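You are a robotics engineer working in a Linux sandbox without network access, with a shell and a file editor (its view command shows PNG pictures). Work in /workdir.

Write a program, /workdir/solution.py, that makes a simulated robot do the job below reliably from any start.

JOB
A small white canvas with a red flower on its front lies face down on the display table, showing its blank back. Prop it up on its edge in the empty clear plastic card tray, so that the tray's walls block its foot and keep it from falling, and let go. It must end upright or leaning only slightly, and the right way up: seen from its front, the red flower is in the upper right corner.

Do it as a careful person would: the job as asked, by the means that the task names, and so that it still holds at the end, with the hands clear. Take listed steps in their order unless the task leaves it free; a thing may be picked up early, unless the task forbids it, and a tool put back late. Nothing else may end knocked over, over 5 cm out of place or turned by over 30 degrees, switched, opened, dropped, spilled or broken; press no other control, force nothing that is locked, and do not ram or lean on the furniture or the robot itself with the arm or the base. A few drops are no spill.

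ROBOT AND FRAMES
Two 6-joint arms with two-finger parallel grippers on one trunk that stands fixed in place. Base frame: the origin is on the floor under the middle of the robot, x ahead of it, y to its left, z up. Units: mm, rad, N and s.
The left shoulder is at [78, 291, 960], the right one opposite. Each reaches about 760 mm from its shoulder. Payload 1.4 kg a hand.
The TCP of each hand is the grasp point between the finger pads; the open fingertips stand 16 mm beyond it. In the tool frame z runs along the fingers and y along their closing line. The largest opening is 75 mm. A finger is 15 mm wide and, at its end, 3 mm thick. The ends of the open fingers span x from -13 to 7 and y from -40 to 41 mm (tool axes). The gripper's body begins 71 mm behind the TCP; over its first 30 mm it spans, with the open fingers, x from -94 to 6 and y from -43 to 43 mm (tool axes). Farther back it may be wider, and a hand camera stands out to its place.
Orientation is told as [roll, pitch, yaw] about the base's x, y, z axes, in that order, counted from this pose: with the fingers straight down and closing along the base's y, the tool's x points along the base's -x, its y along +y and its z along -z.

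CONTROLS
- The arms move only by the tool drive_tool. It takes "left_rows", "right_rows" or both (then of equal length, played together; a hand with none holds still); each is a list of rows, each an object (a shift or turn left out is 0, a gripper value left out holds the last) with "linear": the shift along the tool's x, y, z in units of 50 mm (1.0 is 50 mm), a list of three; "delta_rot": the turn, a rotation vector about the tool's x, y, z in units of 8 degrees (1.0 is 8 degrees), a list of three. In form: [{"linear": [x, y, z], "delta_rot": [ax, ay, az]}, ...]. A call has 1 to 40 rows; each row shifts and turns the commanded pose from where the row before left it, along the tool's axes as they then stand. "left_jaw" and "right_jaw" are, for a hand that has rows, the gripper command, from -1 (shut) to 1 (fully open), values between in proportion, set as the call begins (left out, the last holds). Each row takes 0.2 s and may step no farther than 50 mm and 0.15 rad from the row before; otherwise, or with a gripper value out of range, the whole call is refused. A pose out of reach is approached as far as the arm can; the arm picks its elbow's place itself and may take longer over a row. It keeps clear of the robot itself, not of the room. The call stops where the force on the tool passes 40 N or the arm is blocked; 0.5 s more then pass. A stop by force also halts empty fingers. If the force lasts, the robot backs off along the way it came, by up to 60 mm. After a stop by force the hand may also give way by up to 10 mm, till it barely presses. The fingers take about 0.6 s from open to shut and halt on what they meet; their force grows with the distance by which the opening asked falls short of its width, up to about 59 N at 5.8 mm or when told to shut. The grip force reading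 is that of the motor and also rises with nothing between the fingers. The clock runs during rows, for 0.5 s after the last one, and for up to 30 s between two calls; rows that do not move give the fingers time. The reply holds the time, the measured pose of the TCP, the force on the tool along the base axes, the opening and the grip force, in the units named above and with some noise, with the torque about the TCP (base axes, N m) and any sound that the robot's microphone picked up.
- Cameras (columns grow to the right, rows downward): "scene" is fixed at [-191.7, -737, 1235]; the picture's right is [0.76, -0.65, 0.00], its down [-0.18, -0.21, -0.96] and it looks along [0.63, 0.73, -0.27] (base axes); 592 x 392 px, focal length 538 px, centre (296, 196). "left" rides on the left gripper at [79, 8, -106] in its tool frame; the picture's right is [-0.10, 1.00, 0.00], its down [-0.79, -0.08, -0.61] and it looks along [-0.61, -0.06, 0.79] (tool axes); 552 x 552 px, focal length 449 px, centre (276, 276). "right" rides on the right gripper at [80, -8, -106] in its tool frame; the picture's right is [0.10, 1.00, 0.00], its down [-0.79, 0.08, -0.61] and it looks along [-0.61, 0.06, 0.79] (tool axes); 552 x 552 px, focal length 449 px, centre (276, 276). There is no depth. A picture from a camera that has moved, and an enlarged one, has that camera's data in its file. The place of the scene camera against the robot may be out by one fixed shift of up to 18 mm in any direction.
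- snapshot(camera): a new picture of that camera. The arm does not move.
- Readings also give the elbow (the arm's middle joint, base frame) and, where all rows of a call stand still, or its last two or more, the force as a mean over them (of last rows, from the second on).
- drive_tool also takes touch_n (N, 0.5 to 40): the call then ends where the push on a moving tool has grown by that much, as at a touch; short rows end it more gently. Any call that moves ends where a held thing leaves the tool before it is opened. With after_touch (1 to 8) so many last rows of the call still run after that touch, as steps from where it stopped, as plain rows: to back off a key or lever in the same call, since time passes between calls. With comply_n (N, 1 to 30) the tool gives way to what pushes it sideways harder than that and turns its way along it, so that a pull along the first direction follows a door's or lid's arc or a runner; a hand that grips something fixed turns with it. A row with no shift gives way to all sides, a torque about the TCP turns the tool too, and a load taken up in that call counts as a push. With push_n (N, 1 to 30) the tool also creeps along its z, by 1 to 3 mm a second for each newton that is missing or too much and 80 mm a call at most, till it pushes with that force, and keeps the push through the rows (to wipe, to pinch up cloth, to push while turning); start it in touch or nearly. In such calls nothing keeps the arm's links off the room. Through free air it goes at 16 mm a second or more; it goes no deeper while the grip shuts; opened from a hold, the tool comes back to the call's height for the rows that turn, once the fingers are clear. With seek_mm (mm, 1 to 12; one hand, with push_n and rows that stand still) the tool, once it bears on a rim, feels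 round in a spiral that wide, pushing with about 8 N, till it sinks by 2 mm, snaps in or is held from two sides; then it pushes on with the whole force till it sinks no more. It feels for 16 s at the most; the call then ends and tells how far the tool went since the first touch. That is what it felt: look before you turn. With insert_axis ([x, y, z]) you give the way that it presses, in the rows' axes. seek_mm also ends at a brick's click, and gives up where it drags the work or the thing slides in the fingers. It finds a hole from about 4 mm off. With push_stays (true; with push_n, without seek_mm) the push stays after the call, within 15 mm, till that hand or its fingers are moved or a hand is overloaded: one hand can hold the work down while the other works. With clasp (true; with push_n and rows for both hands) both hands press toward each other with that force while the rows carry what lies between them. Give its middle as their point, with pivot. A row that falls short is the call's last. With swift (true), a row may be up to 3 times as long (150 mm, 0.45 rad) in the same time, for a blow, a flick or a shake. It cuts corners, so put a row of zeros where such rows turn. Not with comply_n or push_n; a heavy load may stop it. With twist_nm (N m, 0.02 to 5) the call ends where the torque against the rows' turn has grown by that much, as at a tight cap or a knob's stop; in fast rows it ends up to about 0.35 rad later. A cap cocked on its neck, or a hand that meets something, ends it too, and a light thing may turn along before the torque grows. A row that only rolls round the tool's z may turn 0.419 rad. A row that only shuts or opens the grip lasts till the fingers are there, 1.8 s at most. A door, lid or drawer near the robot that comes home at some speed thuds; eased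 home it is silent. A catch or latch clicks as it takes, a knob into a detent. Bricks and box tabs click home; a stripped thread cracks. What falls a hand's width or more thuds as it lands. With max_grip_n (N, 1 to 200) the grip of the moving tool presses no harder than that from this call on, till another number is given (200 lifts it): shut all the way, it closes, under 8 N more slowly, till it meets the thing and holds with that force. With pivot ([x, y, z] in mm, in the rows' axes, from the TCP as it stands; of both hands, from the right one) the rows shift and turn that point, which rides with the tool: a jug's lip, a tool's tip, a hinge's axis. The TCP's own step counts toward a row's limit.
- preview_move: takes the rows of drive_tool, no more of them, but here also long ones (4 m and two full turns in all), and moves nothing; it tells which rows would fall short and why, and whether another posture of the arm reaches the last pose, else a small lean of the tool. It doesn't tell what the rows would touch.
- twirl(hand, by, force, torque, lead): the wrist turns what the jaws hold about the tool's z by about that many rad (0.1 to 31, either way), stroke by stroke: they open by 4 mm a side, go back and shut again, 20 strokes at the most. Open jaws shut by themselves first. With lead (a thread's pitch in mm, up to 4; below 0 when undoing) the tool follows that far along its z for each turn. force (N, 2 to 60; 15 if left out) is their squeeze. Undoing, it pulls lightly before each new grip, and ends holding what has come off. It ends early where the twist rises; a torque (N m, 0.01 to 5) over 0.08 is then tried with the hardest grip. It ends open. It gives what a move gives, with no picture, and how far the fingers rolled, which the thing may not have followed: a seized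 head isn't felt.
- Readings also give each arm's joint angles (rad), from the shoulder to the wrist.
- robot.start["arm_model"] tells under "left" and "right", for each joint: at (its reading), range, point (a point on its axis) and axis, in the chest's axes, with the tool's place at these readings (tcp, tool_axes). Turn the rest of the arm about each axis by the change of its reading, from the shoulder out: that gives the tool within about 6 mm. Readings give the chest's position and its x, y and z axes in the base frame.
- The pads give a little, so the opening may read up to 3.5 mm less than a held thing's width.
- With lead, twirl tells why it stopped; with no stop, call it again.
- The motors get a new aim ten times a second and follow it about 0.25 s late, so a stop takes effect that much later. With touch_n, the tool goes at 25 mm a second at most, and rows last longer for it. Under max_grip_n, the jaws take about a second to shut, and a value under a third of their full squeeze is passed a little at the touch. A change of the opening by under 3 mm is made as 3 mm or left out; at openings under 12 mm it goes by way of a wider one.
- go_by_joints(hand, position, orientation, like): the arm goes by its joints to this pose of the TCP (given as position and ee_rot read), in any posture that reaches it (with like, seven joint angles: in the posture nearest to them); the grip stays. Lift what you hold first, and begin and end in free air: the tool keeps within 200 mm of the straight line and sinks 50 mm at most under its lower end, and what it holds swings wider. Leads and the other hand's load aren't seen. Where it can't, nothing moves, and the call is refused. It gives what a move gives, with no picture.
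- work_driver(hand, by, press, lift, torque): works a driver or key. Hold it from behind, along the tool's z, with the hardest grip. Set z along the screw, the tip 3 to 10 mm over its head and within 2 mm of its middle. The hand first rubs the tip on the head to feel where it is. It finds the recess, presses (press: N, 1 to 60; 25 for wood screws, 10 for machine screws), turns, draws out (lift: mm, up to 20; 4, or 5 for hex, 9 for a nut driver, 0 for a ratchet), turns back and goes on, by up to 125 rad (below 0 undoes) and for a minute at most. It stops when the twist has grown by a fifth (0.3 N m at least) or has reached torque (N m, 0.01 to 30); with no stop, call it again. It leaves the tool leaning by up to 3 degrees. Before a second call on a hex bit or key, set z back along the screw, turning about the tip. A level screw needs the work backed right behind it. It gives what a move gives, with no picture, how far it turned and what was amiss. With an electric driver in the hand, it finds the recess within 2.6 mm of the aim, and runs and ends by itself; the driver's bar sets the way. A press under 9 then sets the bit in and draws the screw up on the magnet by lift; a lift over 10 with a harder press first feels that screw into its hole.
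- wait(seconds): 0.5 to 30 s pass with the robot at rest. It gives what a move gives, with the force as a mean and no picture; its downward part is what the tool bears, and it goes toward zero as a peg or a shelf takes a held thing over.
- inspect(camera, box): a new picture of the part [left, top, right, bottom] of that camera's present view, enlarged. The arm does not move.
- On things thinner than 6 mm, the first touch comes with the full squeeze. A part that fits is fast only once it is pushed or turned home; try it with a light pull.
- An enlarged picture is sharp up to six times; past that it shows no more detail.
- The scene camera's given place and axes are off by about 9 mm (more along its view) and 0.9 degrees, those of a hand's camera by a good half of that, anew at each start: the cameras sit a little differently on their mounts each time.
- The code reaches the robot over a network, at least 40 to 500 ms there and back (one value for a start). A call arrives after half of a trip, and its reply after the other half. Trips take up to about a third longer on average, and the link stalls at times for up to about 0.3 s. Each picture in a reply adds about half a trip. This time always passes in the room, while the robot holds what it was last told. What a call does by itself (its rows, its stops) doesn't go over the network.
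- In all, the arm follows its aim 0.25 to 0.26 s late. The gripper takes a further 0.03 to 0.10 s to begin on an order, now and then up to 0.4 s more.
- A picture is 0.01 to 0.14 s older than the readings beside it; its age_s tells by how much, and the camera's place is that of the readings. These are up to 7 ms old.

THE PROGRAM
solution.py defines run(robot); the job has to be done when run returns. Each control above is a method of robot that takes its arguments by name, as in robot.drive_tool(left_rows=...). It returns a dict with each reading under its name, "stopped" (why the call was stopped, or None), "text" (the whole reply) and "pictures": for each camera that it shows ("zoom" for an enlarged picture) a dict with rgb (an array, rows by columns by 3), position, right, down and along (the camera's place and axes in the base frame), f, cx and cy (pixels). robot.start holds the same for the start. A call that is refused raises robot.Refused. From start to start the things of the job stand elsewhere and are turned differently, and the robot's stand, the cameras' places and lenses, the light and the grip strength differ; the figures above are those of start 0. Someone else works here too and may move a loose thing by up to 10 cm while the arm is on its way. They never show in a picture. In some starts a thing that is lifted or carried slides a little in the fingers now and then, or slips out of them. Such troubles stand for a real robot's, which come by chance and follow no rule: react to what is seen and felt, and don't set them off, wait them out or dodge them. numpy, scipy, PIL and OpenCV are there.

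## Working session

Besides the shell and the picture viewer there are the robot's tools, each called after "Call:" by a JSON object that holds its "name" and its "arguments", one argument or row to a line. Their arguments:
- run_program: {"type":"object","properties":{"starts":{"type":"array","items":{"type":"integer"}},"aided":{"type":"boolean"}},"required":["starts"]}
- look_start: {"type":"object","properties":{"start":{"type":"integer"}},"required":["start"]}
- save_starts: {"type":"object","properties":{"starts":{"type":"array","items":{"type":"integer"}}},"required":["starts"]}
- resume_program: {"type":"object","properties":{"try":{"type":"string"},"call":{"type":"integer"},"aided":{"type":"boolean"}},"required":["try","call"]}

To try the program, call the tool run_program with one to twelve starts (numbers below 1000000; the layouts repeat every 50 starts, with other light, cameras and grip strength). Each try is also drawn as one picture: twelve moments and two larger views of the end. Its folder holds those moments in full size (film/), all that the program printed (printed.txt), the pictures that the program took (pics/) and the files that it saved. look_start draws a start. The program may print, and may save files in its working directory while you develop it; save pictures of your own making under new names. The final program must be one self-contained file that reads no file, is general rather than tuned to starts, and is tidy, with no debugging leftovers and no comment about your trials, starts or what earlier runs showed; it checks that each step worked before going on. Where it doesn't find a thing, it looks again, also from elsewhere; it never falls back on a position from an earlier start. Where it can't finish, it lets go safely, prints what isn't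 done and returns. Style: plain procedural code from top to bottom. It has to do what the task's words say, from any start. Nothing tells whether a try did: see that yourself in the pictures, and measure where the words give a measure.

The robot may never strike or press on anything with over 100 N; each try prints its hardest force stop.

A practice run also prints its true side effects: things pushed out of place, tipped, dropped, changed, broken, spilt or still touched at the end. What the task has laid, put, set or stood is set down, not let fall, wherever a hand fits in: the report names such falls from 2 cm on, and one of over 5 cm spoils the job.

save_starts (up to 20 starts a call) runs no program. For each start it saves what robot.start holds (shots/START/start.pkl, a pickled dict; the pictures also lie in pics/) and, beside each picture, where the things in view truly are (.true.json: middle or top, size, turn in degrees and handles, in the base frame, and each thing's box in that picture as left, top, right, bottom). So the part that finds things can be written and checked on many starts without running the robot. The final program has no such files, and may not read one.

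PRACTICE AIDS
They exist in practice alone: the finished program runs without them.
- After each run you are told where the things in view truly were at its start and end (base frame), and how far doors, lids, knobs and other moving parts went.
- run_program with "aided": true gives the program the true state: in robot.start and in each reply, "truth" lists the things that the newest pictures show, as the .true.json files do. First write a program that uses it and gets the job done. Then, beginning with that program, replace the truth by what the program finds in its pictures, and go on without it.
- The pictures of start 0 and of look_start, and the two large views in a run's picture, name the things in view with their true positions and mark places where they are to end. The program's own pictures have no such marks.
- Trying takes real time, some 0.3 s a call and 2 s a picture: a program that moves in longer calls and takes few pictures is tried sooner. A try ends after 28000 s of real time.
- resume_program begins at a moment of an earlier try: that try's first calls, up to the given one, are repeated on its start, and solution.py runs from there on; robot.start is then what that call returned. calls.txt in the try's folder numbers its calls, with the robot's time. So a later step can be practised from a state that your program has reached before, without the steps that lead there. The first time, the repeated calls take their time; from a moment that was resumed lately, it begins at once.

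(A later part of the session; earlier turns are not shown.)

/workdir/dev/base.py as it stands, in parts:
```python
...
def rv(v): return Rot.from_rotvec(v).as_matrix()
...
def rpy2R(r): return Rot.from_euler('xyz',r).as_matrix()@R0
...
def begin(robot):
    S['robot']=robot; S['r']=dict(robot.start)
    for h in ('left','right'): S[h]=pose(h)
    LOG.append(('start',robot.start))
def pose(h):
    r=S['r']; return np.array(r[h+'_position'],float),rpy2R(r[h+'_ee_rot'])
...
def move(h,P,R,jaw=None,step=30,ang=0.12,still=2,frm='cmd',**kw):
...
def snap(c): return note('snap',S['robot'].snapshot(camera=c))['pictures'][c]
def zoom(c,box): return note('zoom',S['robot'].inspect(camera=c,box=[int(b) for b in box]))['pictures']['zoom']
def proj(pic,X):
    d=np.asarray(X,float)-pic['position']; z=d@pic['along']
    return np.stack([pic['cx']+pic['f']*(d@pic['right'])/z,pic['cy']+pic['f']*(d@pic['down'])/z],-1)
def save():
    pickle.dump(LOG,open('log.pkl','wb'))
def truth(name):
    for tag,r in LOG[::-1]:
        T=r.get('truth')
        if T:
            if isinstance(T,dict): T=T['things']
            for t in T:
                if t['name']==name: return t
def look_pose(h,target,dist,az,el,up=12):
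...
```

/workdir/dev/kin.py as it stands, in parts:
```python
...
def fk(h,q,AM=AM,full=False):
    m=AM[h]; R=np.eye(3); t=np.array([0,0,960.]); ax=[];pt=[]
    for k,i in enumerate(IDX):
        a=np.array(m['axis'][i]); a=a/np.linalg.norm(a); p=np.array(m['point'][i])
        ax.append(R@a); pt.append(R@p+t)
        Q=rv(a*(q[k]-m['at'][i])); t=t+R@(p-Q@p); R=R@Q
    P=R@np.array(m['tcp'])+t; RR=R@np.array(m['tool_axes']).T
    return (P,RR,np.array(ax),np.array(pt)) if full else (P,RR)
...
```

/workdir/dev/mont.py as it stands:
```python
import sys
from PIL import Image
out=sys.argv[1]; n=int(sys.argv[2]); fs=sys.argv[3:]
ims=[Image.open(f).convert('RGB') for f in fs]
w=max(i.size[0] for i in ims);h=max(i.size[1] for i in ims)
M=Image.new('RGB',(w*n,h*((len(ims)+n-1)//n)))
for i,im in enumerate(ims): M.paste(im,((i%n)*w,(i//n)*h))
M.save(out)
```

View /workdir/pics/a.png

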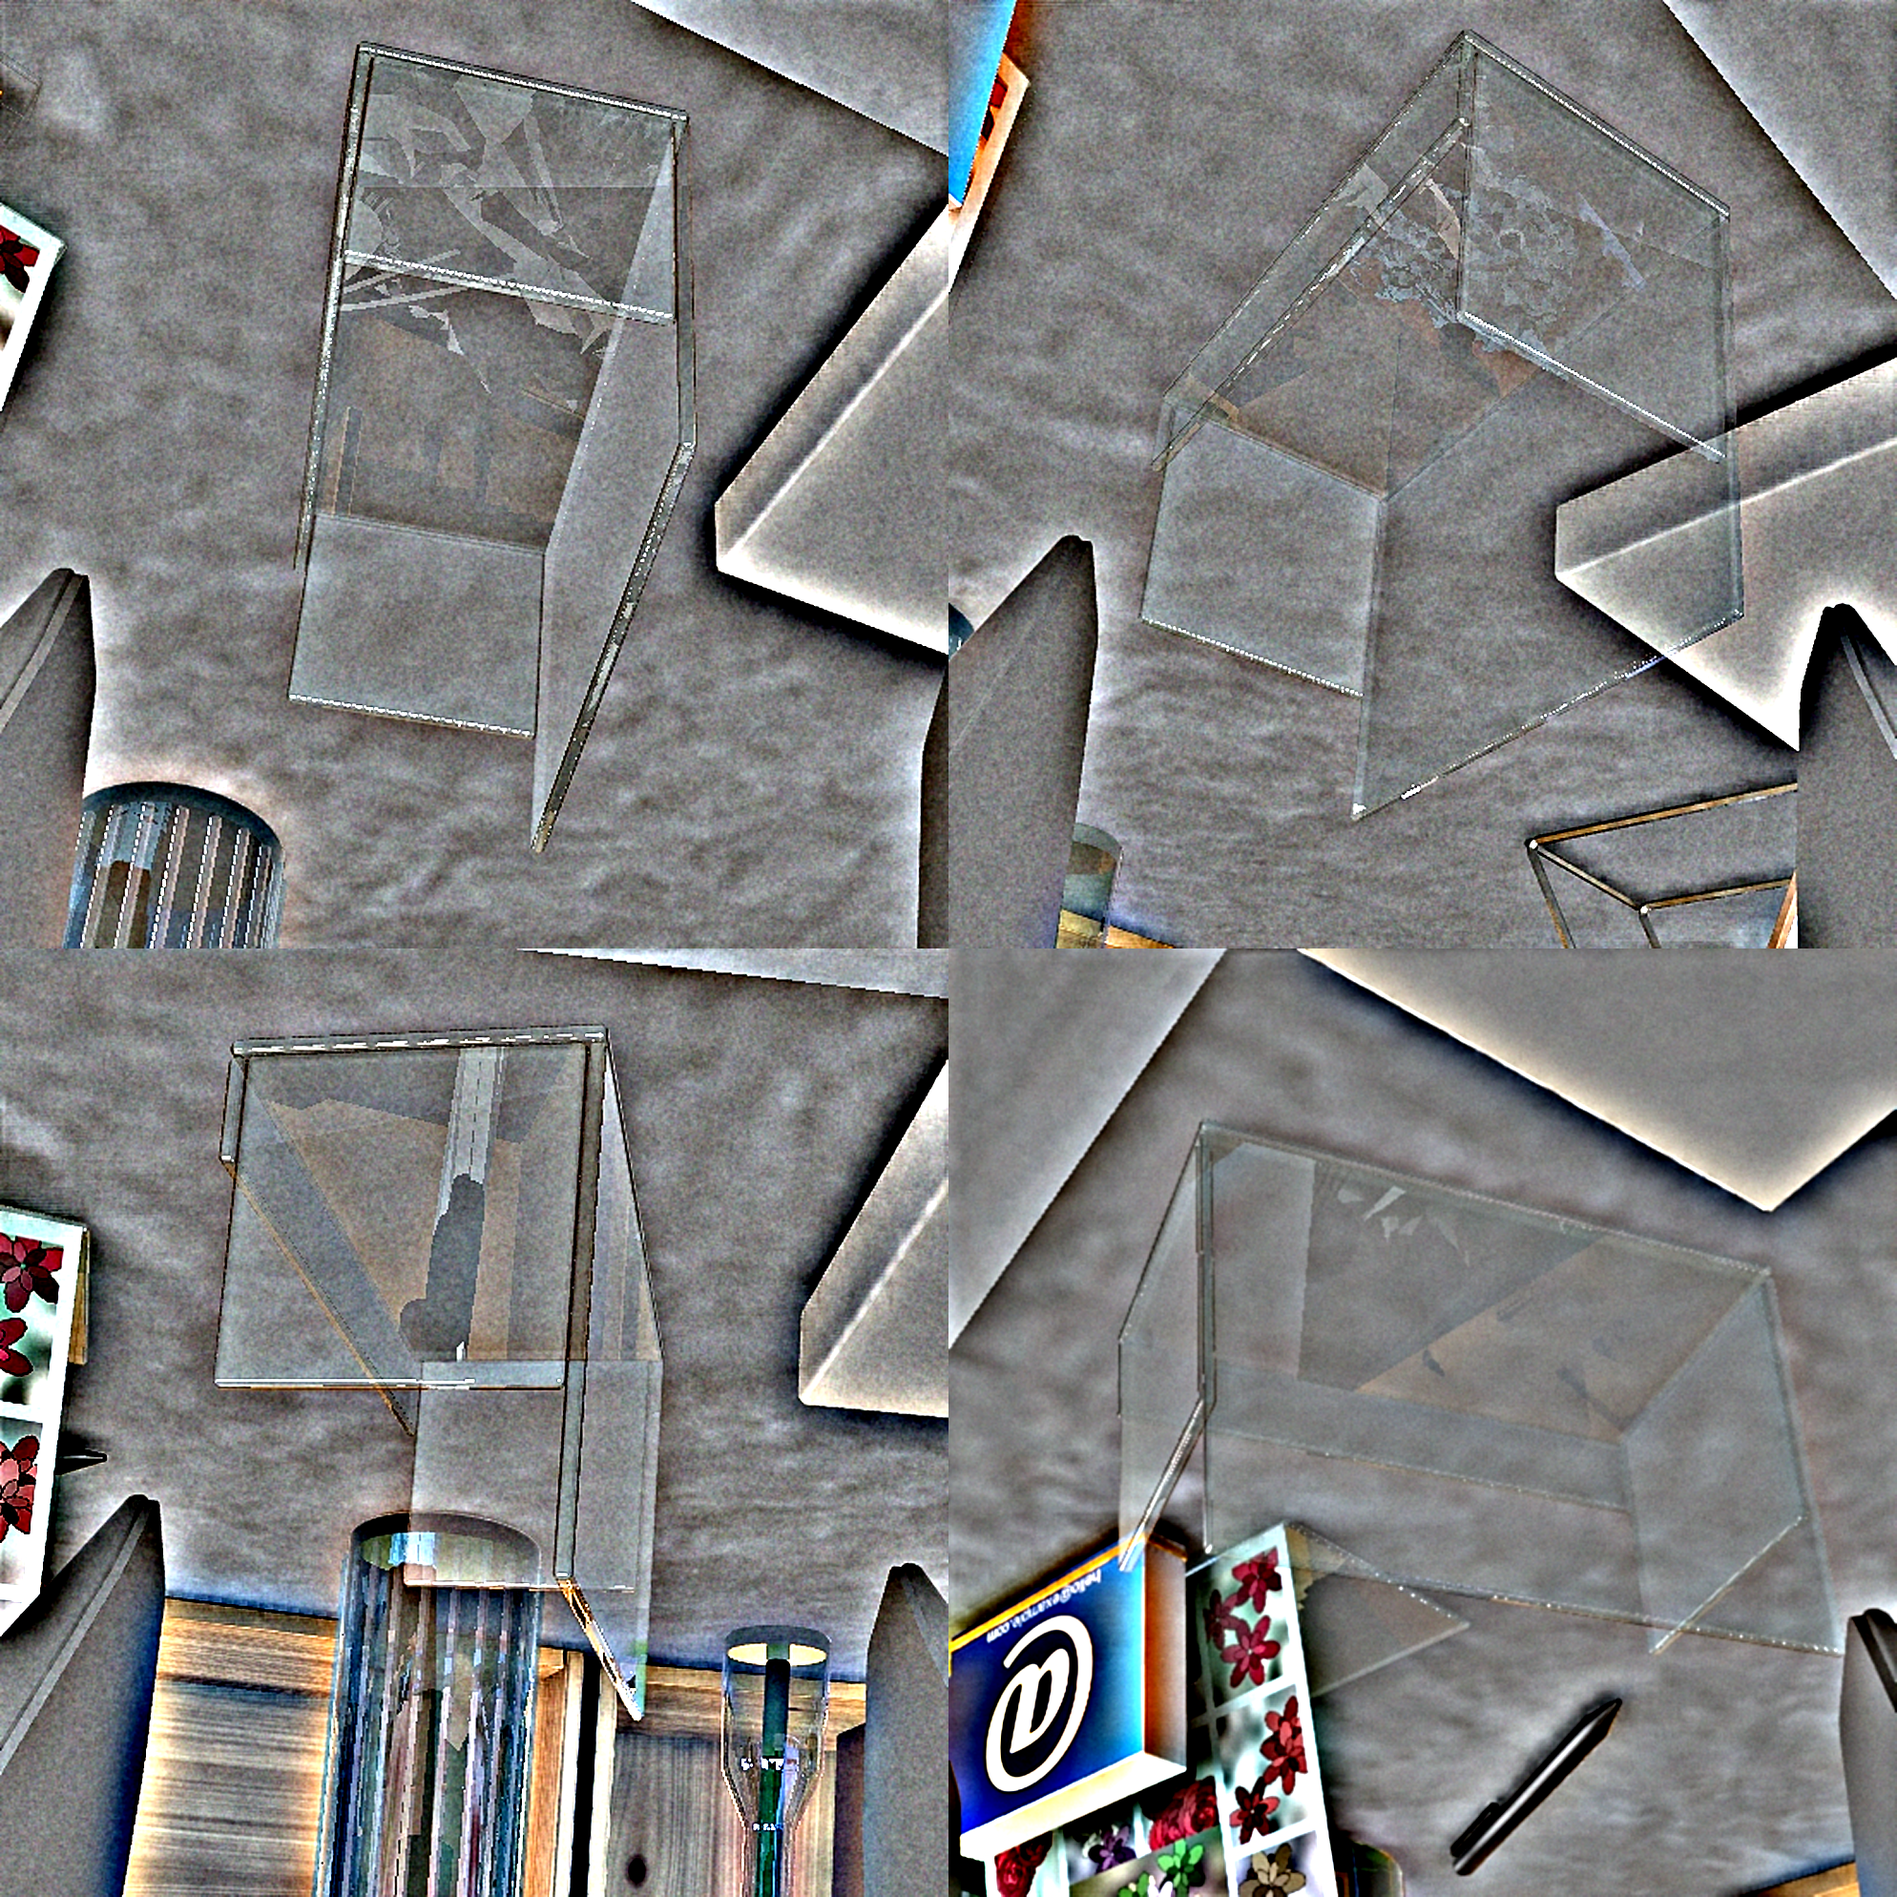

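```bash
cd /workdir/dev; cat > v2.py <<'E'
import pickle,numpy as np,cv2
from base import *
from scipy.optimize import least_squares
L=pickle.load(open('/workdir/runs/005_start0/log.pkl','rb'))
Z=[r['pictures']['zoom'] for t,r in L if t=='zoom']
k=552/966
def T(x,y,z): return np.array([629,-49,740])+rv([0,0,np.radians(13)])@np.array([x,y,z])
def pts(d):
    hs,hl,xs,ys=d
    C=lambda x,y,z:np.array([592+x*54,81+y*61,740+z*25])
    return [[(T(-60,-31,0),(367,43)),(T(-60,31,0),(701,115)),(T(-60,29.5,90),(699,455)),(T(60,29.5,90),(548,865)),(T(-xs,-ys,hs),(352,263)),(T(-xs,ys,hs),(685,323)),(T(xs,-ys,hs),(295,711)),(T(xs,ys,hs),(543,748)),(T(60,-29.5,hl),(302,580)),(C(1,-1,0),(729,512)),(C(1,-1,1),(731,580))],
    [(T(-60,-31,0),(1494-966,31)),(T(-60,31,0),(1761-966,212)),(T(-60,29.5,90),(1772-966,626)),(T(60,29.5,90),(1382-966,830)),(T(-xs,-ys,hs),(1490-966,323)),(T(-xs,ys,hs),(1756-966,468)),(T(xs,-ys,hs),(1162-966,630)),(T(xs,ys,hs),(1387-966,707)),(T(60,-29.5,hl),(1178-966,473)),(T(-60,-29.5,hl),(1490-966,124)),(C(1,-1,0),(1585-966,517)),(C(1,-1,1),(1585-966,587))],
    [(T(-60,-31,0),(238,1058-966)),(T(-60,31,0),(617,1044-966)),(T(-60,29.5,90),(574,1607-966)),(T(60,29.5,90),(650,1750-966)),(T(-xs,-ys,hs),(220,1409-966)),(T(-xs,ys,hs),(573,1410-966)),(T(xs,-ys,hs),(412,1612-966)),(T(xs,ys,hs),(645,1618-966)),(T(-60,-29.5,hl),(231,1182-966)),(T(60,-29.5,hl),(420,1462-966)),(C(1,-1,0),(818,1338-966)),(C(1,-1,1),(814,1428-966))],
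    [(T(-60,31,0),(1225-966,1141-966)),(T(60,31,0),(1803-966,1293-966)),(T(-60,29.5,90),(1230-966,1578-966)),(T(60,29.5,90),(1876-966,1685-966)),(T(-xs,-ys,hs),(1144-966,1597-966)),(T(xs,-ys,hs),(1686-966,1681-966)),(T(xs,ys,hs),(1838-966,1545-966)),(T(-60,-31,0),(1141-966,1362-966)),(C(1,-1,1),(1801-966,1233-966))]]
def cam(z,x):
    R=rv(x[3:]); c=dict(z); c['position']=z['position']+x[:3]
    for a in('right','down','along'): c[a]=R@z[a]
    return c
def res(x):
    o=[]
    for i,(z,p) in enumerate(zip(Z,pts(x[:4]))):
        c=cam(z,x[4+6*i:10+6*i])
        o.append((proj(c,np.array([a for a,b in p]))-np.array([b for a,b in p])*k).ravel())
    return np.concatenate(o)
s=least_squares(res,np.r_[60,22,58.5,28,np.zeros(24)])
print(s.x[:4],np.sqrt(np.mean(s.fun**2)))
for i in range(4): print(s.x[4+6*i:7+6*i],np.degrees(s.x[7+6*i:10+6*i]),Z[i]['f'])
print(s.fun.reshape(-1,2).T)
E
python3 v2.py
```

```text
[58.99 20.61 59.09 27.6 ] 1.8435398100868627
[-1.82  4.65  7.75] [-0.44  0.73 -0.23] 957.6
[-4.22  1.89  6.63] [-0.59  0.67 -0.26] 813.2
[-1.59  2.03  5.73] [-0.36  1.01 -0.16] 813.2
[ 2.62 -4.24 -3.12] [ 1.29  1.08 -0.99] 954.0
[[ 0.15  0.27  0.37 -1.49 -0.12 -0.14  0.09  0.14  2.75 -1.14 -0.92 -0.09  0.46 -0.91 -1.17 -0.6  -1.62  1.07 -0.5   0.77  2.85  0.49 -0.91 -0.24  0.84 -1.5  -1.55  1.04  0.04  0.81  0.71  1.34
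  -0.11 -0.76 -0.98  0.58  0.22 -0.25  0.84  1.13 -0.23  0.11 -0.39 -1.91]
 [ 0.35  0.79 -0.53  2.06 -1.89  1.42 -0.12  0.79  1.22 -5.31  1.18 -0.42  1.29  0.13  3.32 -1.41 -0.75 -0.69  1.02  2.88  0.61 -7.62  1.6   1.89  0.97  0.82  2.16 -0.27 -0.84  1.45  1.2  -2.13
  -0.36 -8.32  3.51 -1.82 -2.68 -0.48 -0.06  0.68  1.67 -0.61  0.28  3.06]]
```

```bash
cd /workdir/dev; cat > lays.py <<'E'
import json,numpy as np
LAY={}
for s in range(50):
    T={}
    for c in ['scene','left','right']:
        for t in json.load(open(f'/workdir/shots/{s}/pics/000_{c}.true.json'))['things']: T[t['name']]=t
    t=T.get('right card tray') or T['right acrylic card tray']
    LAY[s]=(np.array(T['red flower canvas']['centre']),np.array((t.get('top') or t['centre'])[:2]+[740.]),t['yaw'])
E
cat > aik.py <<'E'
import numpy as np
from kin import *
# analytic-ish IK: heading by fixed point, then planar two-link
def aik(h,P,R):
    s=1 if h=='left' else -1
    W=P-R@np.array([44,0,166.4])   # where roll and yaw axes meet
    d=W-np.array([60,300*s,960]); a=np.arctan2(d[1],d[0]); r=np.hypot(d[0],d[1])-20
    M=rv([0,0,-a])@R; z=M[:,2]
    q5=np.arcsin(np.clip(z[1],-1,1)); th=np.arctan2(-z[2],z[0])  # pitch down of link 4
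    f=np.array([np.cos(th),-np.sin(th)]); u=np.array([np.sin(th),np.cos(th)])
    J4=np.array([r,d[2]])-74*f
    D=np.hypot(*J4)
    B=rv([0,th,0])@rv([0,0,q5]); x=B.T@M[:,0]; q6=np.arctan2(x[1],-x[2])
    l1,l2=264,252.2
    c=np.clip((D*D+l2*l2-l1*l1)/(2*D*l2),-1,1)
    fore=-np.arctan2(J4[1],J4[0])+np.arccos(c)+np.arctan2(60,245)
    q4=th-fore
    return 516.2-D,np.degrees(q4),np.degrees(q5),np.degrees(q6)
def margin(h,P,R):
    m,q4,q5,q6=aik(h,P,R)
    return min(m/2,88-abs(q4),88-abs(q5),118-abs(q6))
if __name__=='__main__':
    rng=np.random.default_rng(0)
    for i in range(6):
        h=['left','right'][i%2]
        q=np.array([0.5,0.5,1.4,0,1.57,0])+rng.uniform(-.7,.7,6)
        P,R=fk(h,q); print(np.round(aik(h,P,R),1),np.round(np.degrees(q[3:])-[0,90,0],1))
E
python3 aik.py
cat > feas.py <<'E'
from aik import *
from lays import LAY
def place(tray,yaw,end,phi,up):
    a=np.radians(yaw+180*end); u=np.array([np.cos(a),np.sin(a),0]); Z=np.array([0,0,1.]); p=np.radians(phi)
    z=u*np.cos(p)-Z*np.sin(p); x=-u*np.sin(p)-Z*np.cos(p)
    R=np.c_[x,np.cross(z,x),z]
    return tray-u*(54-16)+Z*(2+122-17+up),R
seen=set()
for s,(c,t,yaw) in LAY.items():
    k=(tuple(t),yaw)
    if k in seen: continue
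    seen.add(k); o=f'{s:2d} {t[:2]} {yaw:5.0f}'
    for h in('left','right'):
        for end in(0,1):
            ok=[phi for phi in range(0,95,5) if min(margin(h,*place(t,yaw,end,phi,u)) for u in(0,75))>5]
            if ok: o+=f' | {h[0]} hd{(yaw+180*end+180)%360-180:.0f} {ok[0]}..{ok[-1]}'
    print(o)
for c in [(592,81),(592,31),(592,-19),(642,81),(642,31),(642,-19)]:
    for h in('left','right'):
        ok=[]
        for hd in range(-60,65,5):
            p=np.radians(hd); z=np.array([np.cos(p),np.sin(p),0]); x=np.array([np.sin(p),-np.cos(p),0])
            R=np.c_[x,np.cross(z,x),z]; P=np.array([c[0]-38-38,c[1]+44,752])
            if min(margin(h,P,R),margin(h,P-60*z,R))>5: ok.append(hd)
        print(c,h,ok[:1],ok[-1:])
E
python3 feas.py
```

```text
[ 17.3 -38.9  25.1 -33.1] [-38.8  25.1  33.1]
[ 93.1  34.9 -25.3 -39.9] [ 34.9  25.3 -39.9]
[135.3 -26.   29.1  -3.3] [-26.   29.1   3.3]
[ 16.  -30.1 -13.6  11.8] [-30.1  13.6  11.8]
[206.6  38.6  14.8 -12.1] [38.6 14.8 12.1]
[ 26.9  17.8  -2.  -15.2] [ 17.8   2.  -15.2]
 0 [629. -49.]    13 | l hd13 0..25 | r hd13 0..55
 1 [608. -35.]     9 | l hd9 0..35 | r hd9 0..55
 2 [656. -46.]   158 | l hd-22 0..40 | r hd-22 0..30
 3 [ 611. -166.]  -167 | r hd13 5..65
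 4 [ 666. -102.]   145 | l hd-35 0..30 | r hd-35 0..25
 5 [ 640. -105.]    88
 6 [686. -64.]  -160 | r hd20 0..45
 7 [ 600. -105.]   144 | l hd-36 0..45 | r hd-36 0..45
 8 [ 641. -109.]   177 | l hd-3 0..25 | r hd-3 0..55
 9 [ 674. -111.]     7 | r hd7 0..50
10 [ 602. -156.]   162 | l hd-18 0..30 | r hd-18 0..65
11 [ 661. -154.]    90
12 [663. -94.]     2 | l hd2 0..20 | r hd2 0..50
13 [ 615. -111.]   170 | l hd-10 0..35 | r hd-10 0..60
14 [ 661. -133.]     1 | l hd1 0..5 | r hd1 0..55
15 [612. -94.]   166 | l hd-14 0..40 | r hd-14 0..55
16 [679. -60.]  -149 | r hd31 0..45
17 [ 622. -149.]   -19 | l hd-19 0..30 | r hd-19 0..60
18 [638. -52.]    -4 | l hd-4 0..35 | r hd-4 0..50
19 [ 634. -125.]  -174 | l hd6 0..10 | r hd6 0..60
20 [633. -89.]    -3 | l hd-3 0..30 | r hd-3 0..55
21 [ 634. -110.]   151 | l hd-29 0..35 | r hd-29 0..45
22 [ 602. -112.]     8 | l hd8 0..20 | r hd8 5..65
23 [607. -97.]   178 | l hd-2 0..35 | r hd-2 0..60
24 [619. -92.]   -10 | l hd-10 0..35 | r hd-10 0..55
25 [751. -10.]     1 | l hd1 0..10 | r hd1 0..20
26 [ 606. -112.]   157 | l hd-23 0..40 | r hd-23 0..55
27 [622. -98.]     8 | l hd8 0..20 | r hd8 0..60
28 [ 629. -104.]    92
29 [ 654. -106.]   170 | l hd-10 0..25 | r hd-10 0..50
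30 [630. -64.]     4 | l hd4 0..30 | r hd4 0..55
31 [ 668. -119.]   -14 | l hd-14 0..20 | r hd-14 0..45
32 [ 629. -162.]   160 | l hd-20 0..25 | r hd-20 0..55
33 [ 751. -110.]     1 | r hd1 0..30
34 [751. -60.]     1 | r hd1 0..25
35 [701. -10.]     1 | l hd1 0..25 | r hd1 0..30
36 [ 701. -110.]     1 | r hd1 0..40
37 [701. -60.]     1 | l hd1 0..15 | r hd1 0..35
(592, 81) left [] []
(592, 81) right [0] [20]
(592, 31) left [] []
(592, 31) right [-15] [5]
(592, -19) left [] []
(592, -19) right [-20] [-5]
(642, 81) left [] []
(642, 81) right [10] [30]
(642, 31) left [] []
(642, 31) right [-5] [15]
(642, -19) left [30] [30]
(642, -19) right [-15] [0]
```

```bash
cd /workdir/dev; cat > e2.py <<'E'
def run(robot):
    begin(robot)
    C=np.array(truth('red flower canvas')['centre'])
    P,R=look_pose('right',C+[-54,0,0],260,40,8)
    move('right',P+[-60,0,100],R)
    move('right',P,R)
    p=snap('right'); u=proj(p,C+[-30,0,0]); w=130
    zoom('right',[max(0,u[0]-w),max(0,u[1]-w),u[0]+w,u[1]+w])
    R=rpy2R([0,-np.radians(45),np.radians(-10)])
    tip=R@np.array([7,0,16.])
    top=C+[0,0,13]
    move('left',top-tip+[-30,0,70],R,jaw=0.6)
    move('left',top-tip+[0,0,20],R)
    for dz in(10,5,0,-3,-6,-9,-12):
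        r=move('left',top-tip+[0,0,dz],R,step=5,still=4)
        print('   mean',r['left_mean force'],'tipz',(pose('left')[0]+tip)[2])
    snap('right');snap('left')
    for dx in (-12,-24,-36):
        r=move('left',top-tip+[dx,0,-12],R,step=4,still=3)
        print('   mean',r['left_mean force'],'tip',(pose('left')[0]+tip))
        snap('right'); print(truth('red flower canvas'))
    move('left',top-tip+[-36,0,40],R,step=10)
    snap('right'); print(truth('red flower canvas'))
    save()
E
cat base.py e2.py > ../solution.py
```

```text
(no output)
```

Call:
{"name": "run_program", "arguments": {
  "starts": [0],
  "aided": true
}}

```text
start 0: the program ran to its end; ended at 36 s after 23 calls; force stops 0; side effects: none; picture: runs/006_start0/film.png
truly, at the start (base frame, mm): red flower canvas middle [592.0, 81.0, 752.0], turned 180.0 degrees; right card tray top [629.0, -49.0, 742.0], turned 13.0 degrees; contact card bundle middle [612.0, -189.0, 773.0], turned -104.0 degrees; black loop flower middle [614.0, -313.0, 836.0], turned -89.0 degrees; right acrylic card tray middle [629.0, -49.0, 785.0], turned 13.0 degrees; picture sign middle [664.0, -202.0, 826.0], turned -104.0 degrees; business card stand middle [612.0, -189.0, 760.0], turned -104.0 degrees; workshop flyer pad middle [693.0, 253.0, 887.0], turned -95.0 degrees; clipboard middle [696.0, 252.0, 889.0], turned -95.0 degrees; small clear bottle middle [634.0, -338.0, 789.0], turned -90.0 degrees
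truly, at the end (base frame, mm): red flower canvas middle [592.0, 81.0, 752.0], turned 180.0 degrees; right card tray top [629.0, -49.0, 742.0], turned 13.0 degrees; right acrylic card tray middle [629.0, -49.0, 785.0], turned 13.0 degrees; wire easel middle [709.0, 251.0, 834.0], turned -95.0 degrees; workshop flyer pad middle [693.0, 253.0, 887.0], turned -95.0 degrees; clipboard middle [696.0, 252.0, 889.0], turned -95.0 degrees; contact card bundle middle [612.0, -189.0, 773.0], turned -104.0 degrees; business card stand middle [612.0, -189.0, 760.0], turned -104.0 degrees; picture sign middle [664.0, -202.0, 826.0], turned -104.0 degrees; clipboard clip middle [738.0, 249.0, 1015.0], turned to -1.1 degrees (shut -3.0, open 25.0); ribbed blue vase middle [850.0, -56.0, 863.0], turned -90.0 degrees; wire flower middle [630.0, 419.0, 762.0], turned -90.0 degrees; black loop flower middle [614.0, -313.0, 836.0], turned -89.0 degrees; small clear bottle middle [634.0, -338.0, 789.0], turned -90.0 degrees; slim clear vase middle [960.0, 91.0, 797.0], turned -90.0 degrees; white dahlia bouquet middle [838.0, -36.0, 988.0], turned -90.0 degrees
truly, parts that move: clipboard clip turns from -3 (shut) to 25 (open) degrees: -1.1 at the start, -1.1 to -1.1 on the way, -1.1 at the end
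left [585.73  82.11 791.26] err [-1.53 -0.61  4.64] rot [0.   0.02 0.09] F [-2.4, 1.7, 1.0] w 60.1 stop None t 13.2 []
   mean [-4.2, 1.57, 1.67] tipz 779.6365440327094
move left [585.73  82.11 786.26] err [-0.83 -1.01  5.34] rot [-0.1  -0.08  0.01] F [-2.5, 0.8, 1.3] w 60.1 stop None t 15.1 []
   mean [-2.42, 0.95, 1.77] tipz 775.3365440327094
move left [585.73  82.11 781.26] err [-0.23 -1.21  5.84] rot [-0.12 -0.19  0.12] F [-2.3, 1.2, 1.5] w 60.1 stop None t 16.9 []
   mean [-3.04, 1.19, 1.9] tipz 770.8365440327094
move left [585.73  82.11 778.26] err [ 0.07 -1.21  5.64] rot [-0.12 -0.19  0.12] F [-1.7, 0.3, 2.6] w 60.1 stop None t 18.8 []
   mean [-1.96, 0.6, 1.52] tipz 767.6365440327094
move left [585.73  82.11 775.26] err [ 1.07 -1.81  7.84] rot [-0.18 -0.35  0.08] F [-1.5, 0.9, 1.6] w 60.1 stop None t 20.6 []
   mean [-1.46, 0.41, 1.81] tipz 766.8365440327094
move left [585.73  82.11 772.26] err [ 1.67 -1.91 10.34] rot [-0.3  -0.56  0.11] F [-2.6, 1.1, 2.9] w 60.1 stop None t 22.4 []
   mean [-3.79, 1.26, 3.16] tipz 766.3365440327094
move left [585.73  82.11 769.26] err [ 2.77 -2.01 13.34] rot [-0.43 -0.83  0.09] F [-3.6, 1.0, 3.0] w 60.1 stop None t 24.3 []
   mean [-4.26, 1.38, 3.38] tipz 766.3365440327094
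move left [573.73  82.11 769.26] err [12.97 -3.81 13.24] rot [-1.09 -2.64  0.05] F [3.7, -0.3, 1.1] w 60.1 stop None t 27.3 []
   mean [4.71, -1.65, 0.86] tip [592.97  77.19 766.24]
{'name': 'red flower canvas', 'centre': [593.0, 81.0, 752.0], 'size': [108.0, 25.0, 122.0], 'yaw': 180.0, 'tilt': 90, 'foot_top_z': [740.0, 765.0]}
move left [561.73  82.11 769.26] err [14.27 -3.21 13.24] rot [-0.96 -3.01 -0.14] F [5.2, -1.1, 1.3] w 60.1 stop None t 29.8 []
   mean [5.48, -1.9, 0.82] tip [582.27  77.79 766.24]
{'name': 'red flower canvas', 'centre': [593.0, 81.0, 752.0], 'size': [108.0, 25.0, 122.0], 'yaw': 180.0, 'tilt': 90, 'foot_top_z': [740.0, 765.0]}
move left [549.73  82.11 769.26] err [14.27 -2.51 13.14] rot [-0.96 -3.01 -0.08] F [3.5, -1.3, 1.5] w 60.1 stop None t 32.4 []
   mean [5.13, -1.42, 0.68] tip [570.27  78.49 766.14]
{'name': 'red flower canvas', 'centre': [592.0, 80.0, 752.0], 'size': [108.0, 25.0, 122.0], 'yaw': 180.0, 'tilt': 90, 'foot_top_z': [740.0, 765.0]}
move left [549.73  82.11 821.26] err [ -3.33   4.39 -10.06] rot [0.76 0.99 0.13] F [-0.9, 0.6, -2.6] w 60.1 stop None t 35.3 []
{'name': 'red flower canvas', 'centre': [592.0, 81.0, 752.0], 'size': [108.0, 25.0, 122.0], 'yaw': 180.0, 'tilt': 90, 'foot_top_z': [740.0, 765.0]}
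```

```bash
cd /workdir/runs/006_start0; head -8 printed.txt; ls pics; python3 /workdir/dev/mont.py /workdir/pics/a.png 3 $(ls pics/*.png | grep -v 000_ | sed -n '1,4p;7,8p')
```

```text
move right [377.17   6.84 896.16] err [ 2.53 -0.94  4.24] rot [ 0.34 -0.21 -0.73] F [0.2, 0.0, 1.6] w 74.9 stop None t 3.1 []
move right [437.17   6.84 796.16] err [-3.17 -1.24  1.94] rot [-0.31  0.37 -0.52] F [-2.6, -1.5, 1.9] w 74.9 stop None t 5.1 []
move left [555.73  82.11 851.26] err [-3.33 -1.71  0.54] rot [-0.26  0.65 -0.45] F [-5.6, 2.3, -0.2] w 60.1 stop None t 9.6 []
move left [585.73  82.11 801.26] err [-3.23  0.39  2.64] rot [0.03 0.19 0.09] F [-7.6, 2.6, 1.7] w 60.1 stop None t 11.2 []
move left [585.73  82.11 791.26] err [-1.53 -0.61  4.64] rot [0.   0.02 0.09] F [-2.4, 1.7, 1.0] w 60.1 stop None t 13.2 []
   mean [-4.2, 1.57, 1.67] tipz 779.6365440327094
move left [585.73  82.11 786.26] err [-0.83 -1.01  5.34] rot [-0.1  -0.08  0.01] F [-2.5, 0.8, 1.3] w 60.1 stop None t 15.1 []
   mean [-2.42, 0.95, 1.77] tipz 775.3365440327094
000_left.json
000_left.png
000_right.json
000_right.png
000_scene.json
000_scene.png
004_right.json
004_right.png
005_zoom.json
005_zoom.png
018_right.json
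018_right.png
019_left.json
019_left.png
021_right.json
021_right.png
024_right.json
024_right.png
026_right.json
026_right.png
029_right.json
029_right.png
```

View /workdir/pics/a.png

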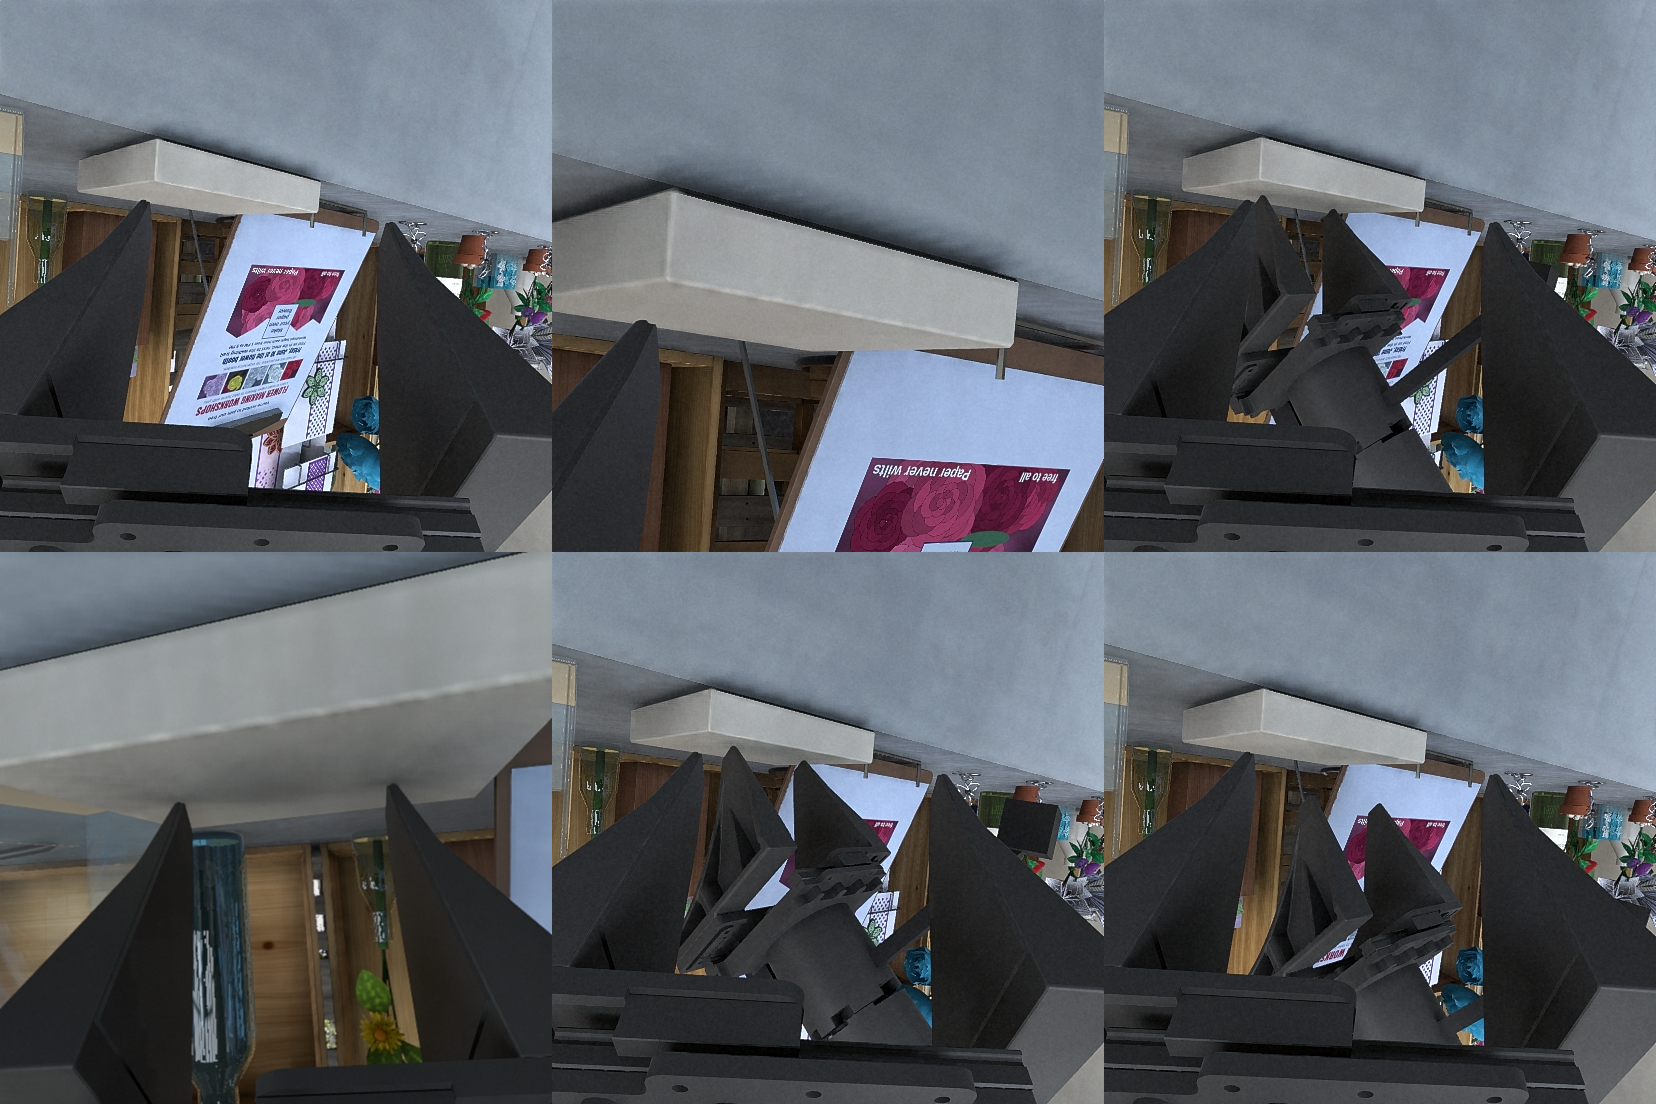

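```bash
cd /workdir/dev; cat > e3.py <<'E'
def run(robot):
    begin(robot)
    C=np.array(truth('red flower canvas')['centre'])
    P,R=look_pose('right',C+[-54,0,40],330,50,12)
    move('right',P+[-60,0,100],R)
    move('right',P,R)
    R=rpy2R([0,-np.radians(45),np.radians(-10)])
    tip=R@np.array([7,0,16.])
    top=C+[0,0,13]
    move('left',top-tip+[-30,0,70],R,jaw=0.6)
    move('left',top-tip+[0,0,20],R)
    for dz in(0,-10,-20,-30,-40):
        r=move('left',top-tip+[0,0,dz],R,step=5,still=4)
        print('   mean',r['left_mean force'],'tip',(pose('left')[0]+pose('left')[1]@[7,0,16.]),r['left_joint angles'])
    snap('right')
    for dx in (-12,-24,-36,-48):
        r=move('left',top-tip+[dx,0,-40],R,step=4,still=3)
        print('   mean',r['left_mean force'],'tip',(pose('left')[0]+pose('left')[1]@[7,0,16.]),r['left_joint angles'])
        snap('right'); print(truth('red flower canvas'))
    move('left',top-tip+[-48,0,40],R,step=10)
    snap('right'); print(truth('red flower canvas'))
    save()
E
cat base.py e3.py > ../solution.py
```

```text
(no output)
```

Call:
{"name": "run_program", "arguments": {
  "starts": [0],
  "aided": true
}}

```text
start 0: the program ran to its end; ended at 35 s after 20 calls; force stops 0; side effects: none; picture: runs/007_start0/film.png
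truly, at the start (base frame, mm): red flower canvas middle [592.0, 81.0, 752.0], turned 180.0 degrees; right card tray top [629.0, -49.0, 742.0], turned 13.0 degrees; contact card bundle middle [612.0, -189.0, 773.0], turned -104.0 degrees; black loop flower middle [614.0, -313.0, 836.0], turned -89.0 degrees; right acrylic card tray middle [629.0, -49.0, 785.0], turned 13.0 degrees; picture sign middle [664.0, -202.0, 826.0], turned -104.0 degrees; business card stand middle [612.0, -189.0, 760.0], turned -104.0 degrees; workshop flyer pad middle [693.0, 253.0, 887.0], turned -95.0 degrees; clipboard middle [696.0, 252.0, 889.0], turned -95.0 degrees; small clear bottle middle [634.0, -338.0, 789.0], turned -90.0 degrees
truly, at the end (base frame, mm): red flower canvas middle [644.0, 81.0, 752.0], turned 180.0 degrees; right card tray top [629.0, -49.0, 742.0], turned 13.0 degrees; right acrylic card tray middle [629.0, -49.0, 785.0], turned 13.0 degrees; wire easel middle [709.0, 251.0, 834.0], turned -95.0 degrees; workshop flyer pad middle [693.0, 253.0, 887.0], turned -95.0 degrees; clipboard middle [696.0, 252.0, 889.0], turned -95.0 degrees; contact card bundle middle [612.0, -189.0, 773.0], turned -104.0 degrees; business card stand middle [612.0, -189.0, 760.0], turned -104.0 degrees; picture sign middle [664.0, -202.0, 826.0], turned -104.0 degrees; black loop flower middle [614.0, -313.0, 836.0], turned -89.0 degrees; clipboard clip middle [738.0, 249.0, 1015.0], turned to -1.1 degrees (shut -3.0, open 25.0); wire flower middle [630.0, 419.0, 762.0], turned -90.0 degrees; ribbed blue vase middle [850.0, -56.0, 863.0], turned -90.0 degrees; small clear bottle middle [634.0, -338.0, 789.0], turned -90.0 degrees; white dahlia bouquet middle [838.0, -36.0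, 988.0], turned -90.0 degrees; black pen middle [802.0, -225.0, 745.0], turned -72.0 degrees
truly, parts that move: clipboard clip turns from -3 (shut) to 25 (open) degrees: -1.1 at the start, -1.1 to -1.1 on the way, -1.1 at the end
59, 0.187]
move left [585.73  82.11 761.26] err [ 9.57 -5.81 20.84] rot [-1.14 -2.98  0.11] F [-3.9, 1.3, 3.1] w 60.1 stop None t 17.1 []
   mean [-4.63, 1.52, 4.29] tip [602.41  74.89 766.21] [0.436, 0.909, 0.0, 1.52, -0.112, 1.759, 0.187]
move left [585.73  82.11 751.26] err [16.77 -9.21 30.64] rot [-1.8  -4.73  0.08] F [-4.0, 0.5, 5.8] w 60.1 stop None t 19.1 []
   mean [-4.95, 2.05, 5.77] tip [610.09  71.3  766.25] [0.436, 0.927, 0.0, 1.51, -0.152, 1.759, 0.183]
move left [585.73  82.11 741.26] err [ 23.47 -12.01  40.04] rot [-2.43 -6.49  0.26] F [-3.2, 1.7, 5.6] w 60.1 stop None t 21.2 []
   mean [-3.78, 1.69, 6.07] tip [617.27  68.36 765.91] [0.436, 0.942, 0.0, 1.503, -0.194, 1.763, 0.183]
move left [573.73  82.11 741.26] err [ 31.87 -10.91  39.84] rot [-2.61 -7.86  0.53] F [2.6, -1.1, 4.3] w 60.1 stop None t 23.7 []
   mean [4.9, -1.93, 3.52] tip [614.04  69.45 765.91] [0.442, 0.929, 0.0, 1.555, -0.255, 1.777, 0.183]
{'name': 'red flower canvas', 'centre': [644.0, 81.0, 752.0], 'size': [108.0, 25.0, 122.0], 'yaw': 180.0, 'tilt': 90, 'foot_top_z': [740.0, 765.0]}
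move left [561.73  82.11 741.26] err [ 32.17 -10.61  39.64] rot [-2.4  -8.    0.32] F [4.1, -0.5, 3.5] w 60.1 stop None t 26.2 []
   mean [4.56, -1.8, 3.35] tip [602.37  69.78 765.73] [0.452, 0.897, 0.0, 1.621, -0.288, 1.785, 0.185]
{'name': 'red flower canvas', 'centre': [644.0, 81.0, 752.0], 'size': [108.0, 25.0, 122.0], 'yaw': 180.0, 'tilt': 90, 'foot_top_z': [740.0, 765.0]}
move left [549.73  82.11 741.26] err [ 32.57 -10.31  39.14] rot [-2.27 -7.96  0.09] F [3.3, -1.1, 3.9] w 60.1 stop None t 28.8 []
   mean [4.17, -1.0, 3.65] tip [590.76  70.08 765.22] [0.463, 0.867, 0.0, 1.682, -0.318, 1.792, 0.187]
{'name': 'red flower canvas', 'centre': [644.0, 81.0, 752.0], 'size': [108.0, 25.0, 122.0], 'yaw': 180.0, 'tilt': 90, 'foot_top_z': [740.0, 765.0]}
move left [537.73  82.11 741.26] err [11.37 -0.51 15.94] rot [-0.42 -2.93  0.57] F [-2.9, 1.8, 3.6] w 60.1 stop None t 31.4 []
   mean [-1.27, 1.91, 3.15] tip [556.2   80.44 741.29] [0.475, 0.846, 0.0, 1.775, -0.295, 1.801, 0.209]
{'name': 'red flower canvas', 'centre': [644.0, 81.0, 752.0], 'size': [108.0, 25.0, 122.0], 'yaw': 180.0, 'tilt': 90, 'foot_top_z': [740.0, 765.0]}
move left [537.73  82.11 821.26] err [-3.23  4.99 -8.36] rot [1.03 0.65 0.29] F [-0.6, 0.8, -1.7] w 60.1 stop None t 34.7 []
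{'name': 'red flower canvas', 'centre': [644.0, 81.0, 752.0], 'size': [108.0, 25.0, 122.0], 'yaw': 180.0, 'tilt': 90, 'foot_top_z': [740.0, 765.0]}
```

```bash
cd /workdir/runs/; cd $(ls -d */ | tail -1); cat printed.txt; python3 /workdir/dev/mont.py /workdir/pics/a.png 3 $(ls pics/*.png | grep -v 000_ | sed -n '1p;5,6p')
```

```text
move right [349.75 -59.4  959.32] err [-0.25  0.1  -1.92] rot [-0.42  0.44 -0.29] F [2.2, 2.6, 0.8] w 74.9 stop None t 3.3 []
move right [409.75 -59.4  859.32] err [-4.15 -1.4  -0.12] rot [-0.5   0.52 -0.41] F [-2.7, -0.8, 0.6] w 74.9 stop None t 5.3 []
move left [555.73  82.11 851.26] err [-2.63 -1.11  0.94] rot [-0.31  0.37 -0.28] F [-3.0, 1.3, 1.3] w 60.1 stop None t 8.8 []
move left [585.73  82.11 801.26] err [-3.13 -0.51  4.24] rot [0.12 0.   0.21] F [-4.9, 1.7, 1.0] w 60.1 stop None t 10.4 []
move left [585.73  82.11 781.26] err [ 0.27 -2.11  6.94] rot [-0.08 -0.49  0.32] F [-1.1, -0.5, 2.5] w 60.1 stop None t 12.9 []
   mean [-1.62, 0.39, 2.09] tip [592.41  78.91 771.99] [0.436, 0.878, 0.0, 1.52, -0.031, 1.759, 0.188]
move left [585.73  82.11 771.26] err [ 2.67 -2.61 11.94] rot [-0.35 -1.08  0.15] F [-1.2, 0.5, 2.1] w 60.1 stop None t 14.9 []
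   mean [-1.15, -0.2, 2.57] tip [594.98  78.31 767.06] [0.436, 0.894, 0.0, 1.52, -0.058, 1.759, 0.187]
move left [585.73  82.11 761.26] err [ 9.57 -5.81 20.84] rot [-1.14 -2.98  0.11] F [-3.9, 1.3, 3.1] w 60.1 stop None t 17.1 []
   mean [-4.63, 1.52, 4.29] tip [602.41  74.89 766.21] [0.436, 0.909, 0.0, 1.52, -0.112, 1.759, 0.187]
move left [585.73  82.11 751.26] err [16.77 -9.21 30.64] rot [-1.8  -4.73  0.08] F [-4.0, 0.5, 5.8] w 60.1 stop None t 19.1 []
   mean [-4.95, 2.05, 5.77] tip [610.09  71.3  766.25] [0.436, 0.927, 0.0, 1.51, -0.152, 1.759, 0.183]
move left [585.73  82.11 741.26] err [ 23.47 -12.01  40.04] rot [-2.43 -6.49  0.26] F [-3.2, 1.7, 5.6] w 60.1 stop None t 21.2 []
   mean [-3.78, 1.69, 6.07] tip [617.27  68.36 765.91] [0.436, 0.942, 0.0, 1.503, -0.194, 1.763, 0.183]
move left [573.73  82.11 741.26] err [ 31.87 -10.91  39.84] rot [-2.61 -7.86  0.53] F [2.6, -1.1, 4.3] w 60.1 stop None t 23.7 []
   mean [4.9, -1.93, 3.52] tip [614.04  69.45 765.91] [0.442, 0.929, 0.0, 1.555, -0.255, 1.777, 0.183]
{'name': 'red flower canvas', 'centre': [644.0, 81.0, 752.0], 'size': [108.0, 25.0, 122.0], 'yaw': 180.0, 'tilt': 90, 'foot_top_z': [740.0, 765.0]}
move left [561.73  82.11 741.26] err [ 32.17 -10.61  39.64] rot [-2.4  -8.    0.32] F [4.1, -0.5, 3.5] w 60.1 stop None t 26.2 []
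   mean [4.56, -1.8, 3.35] tip [602.37  69.78 765.73] [0.452, 0.897, 0.0, 1.621, -0.288, 1.785, 0.185]
{'name': 'red flower canvas', 'centre': [644.0, 81.0, 752.0], 'size': [108.0, 25.0, 122.0], 'yaw': 180.0, 'tilt': 90, 'foot_top_z': [740.0, 765.0]}
move left [549.73  82.11 741.26] err [ 32.57 -10.31  39.14] rot [-2.27 -7.96  0.09] F [3.3, -1.1, 3.9] w 60.1 stop None t 28.8 []
   mean [4.17, -1.0, 3.65] tip [590.76  70.08 765.22] [0.463, 0.867, 0.0, 1.682, -0.318, 1.792, 0.187]
{'name': 'red flower canvas', 'centre': [644.0, 81.0, 752.0], 'size': [108.0, 25.0, 122.0], 'yaw': 180.0, 'tilt': 90, 'foot_top_z': [740.0, 765.0]}
move left [537.73  82.11 741.26] err [11.37 -0.51 15.94] rot [-0.42 -2.93  0.57] F [-2.9, 1.8, 3.6] w 60.1 stop None t 31.4 []
   mean [-1.27, 1.91, 3.15] tip [556.2   80.44 741.29] [0.475, 0.846, 0.0, 1.775, -0.295, 1.801, 0.209]
{'name': 'red flower canvas', 'centre': [644.0, 81.0, 752.0], 'size': [108.0, 25.0, 122.0], 'yaw': 180.0, 'tilt': 90, 'foot_top_z': [740.0, 765.0]}
move left [537.73  82.11 821.26] err [-3.23  4.99 -8.36] rot [1.03 0.65 0.29] F [-0.6, 0.8, -1.7] w 60.1 stop None t 34.7 []
{'name': 'red flower canvas', 'centre': [644.0, 81.0, 752.0], 'size': [108.0, 25.0, 122.0], 'yaw': 180.0, 'tilt': 90, 'foot_top_z': [740.0, 765.0]}
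```

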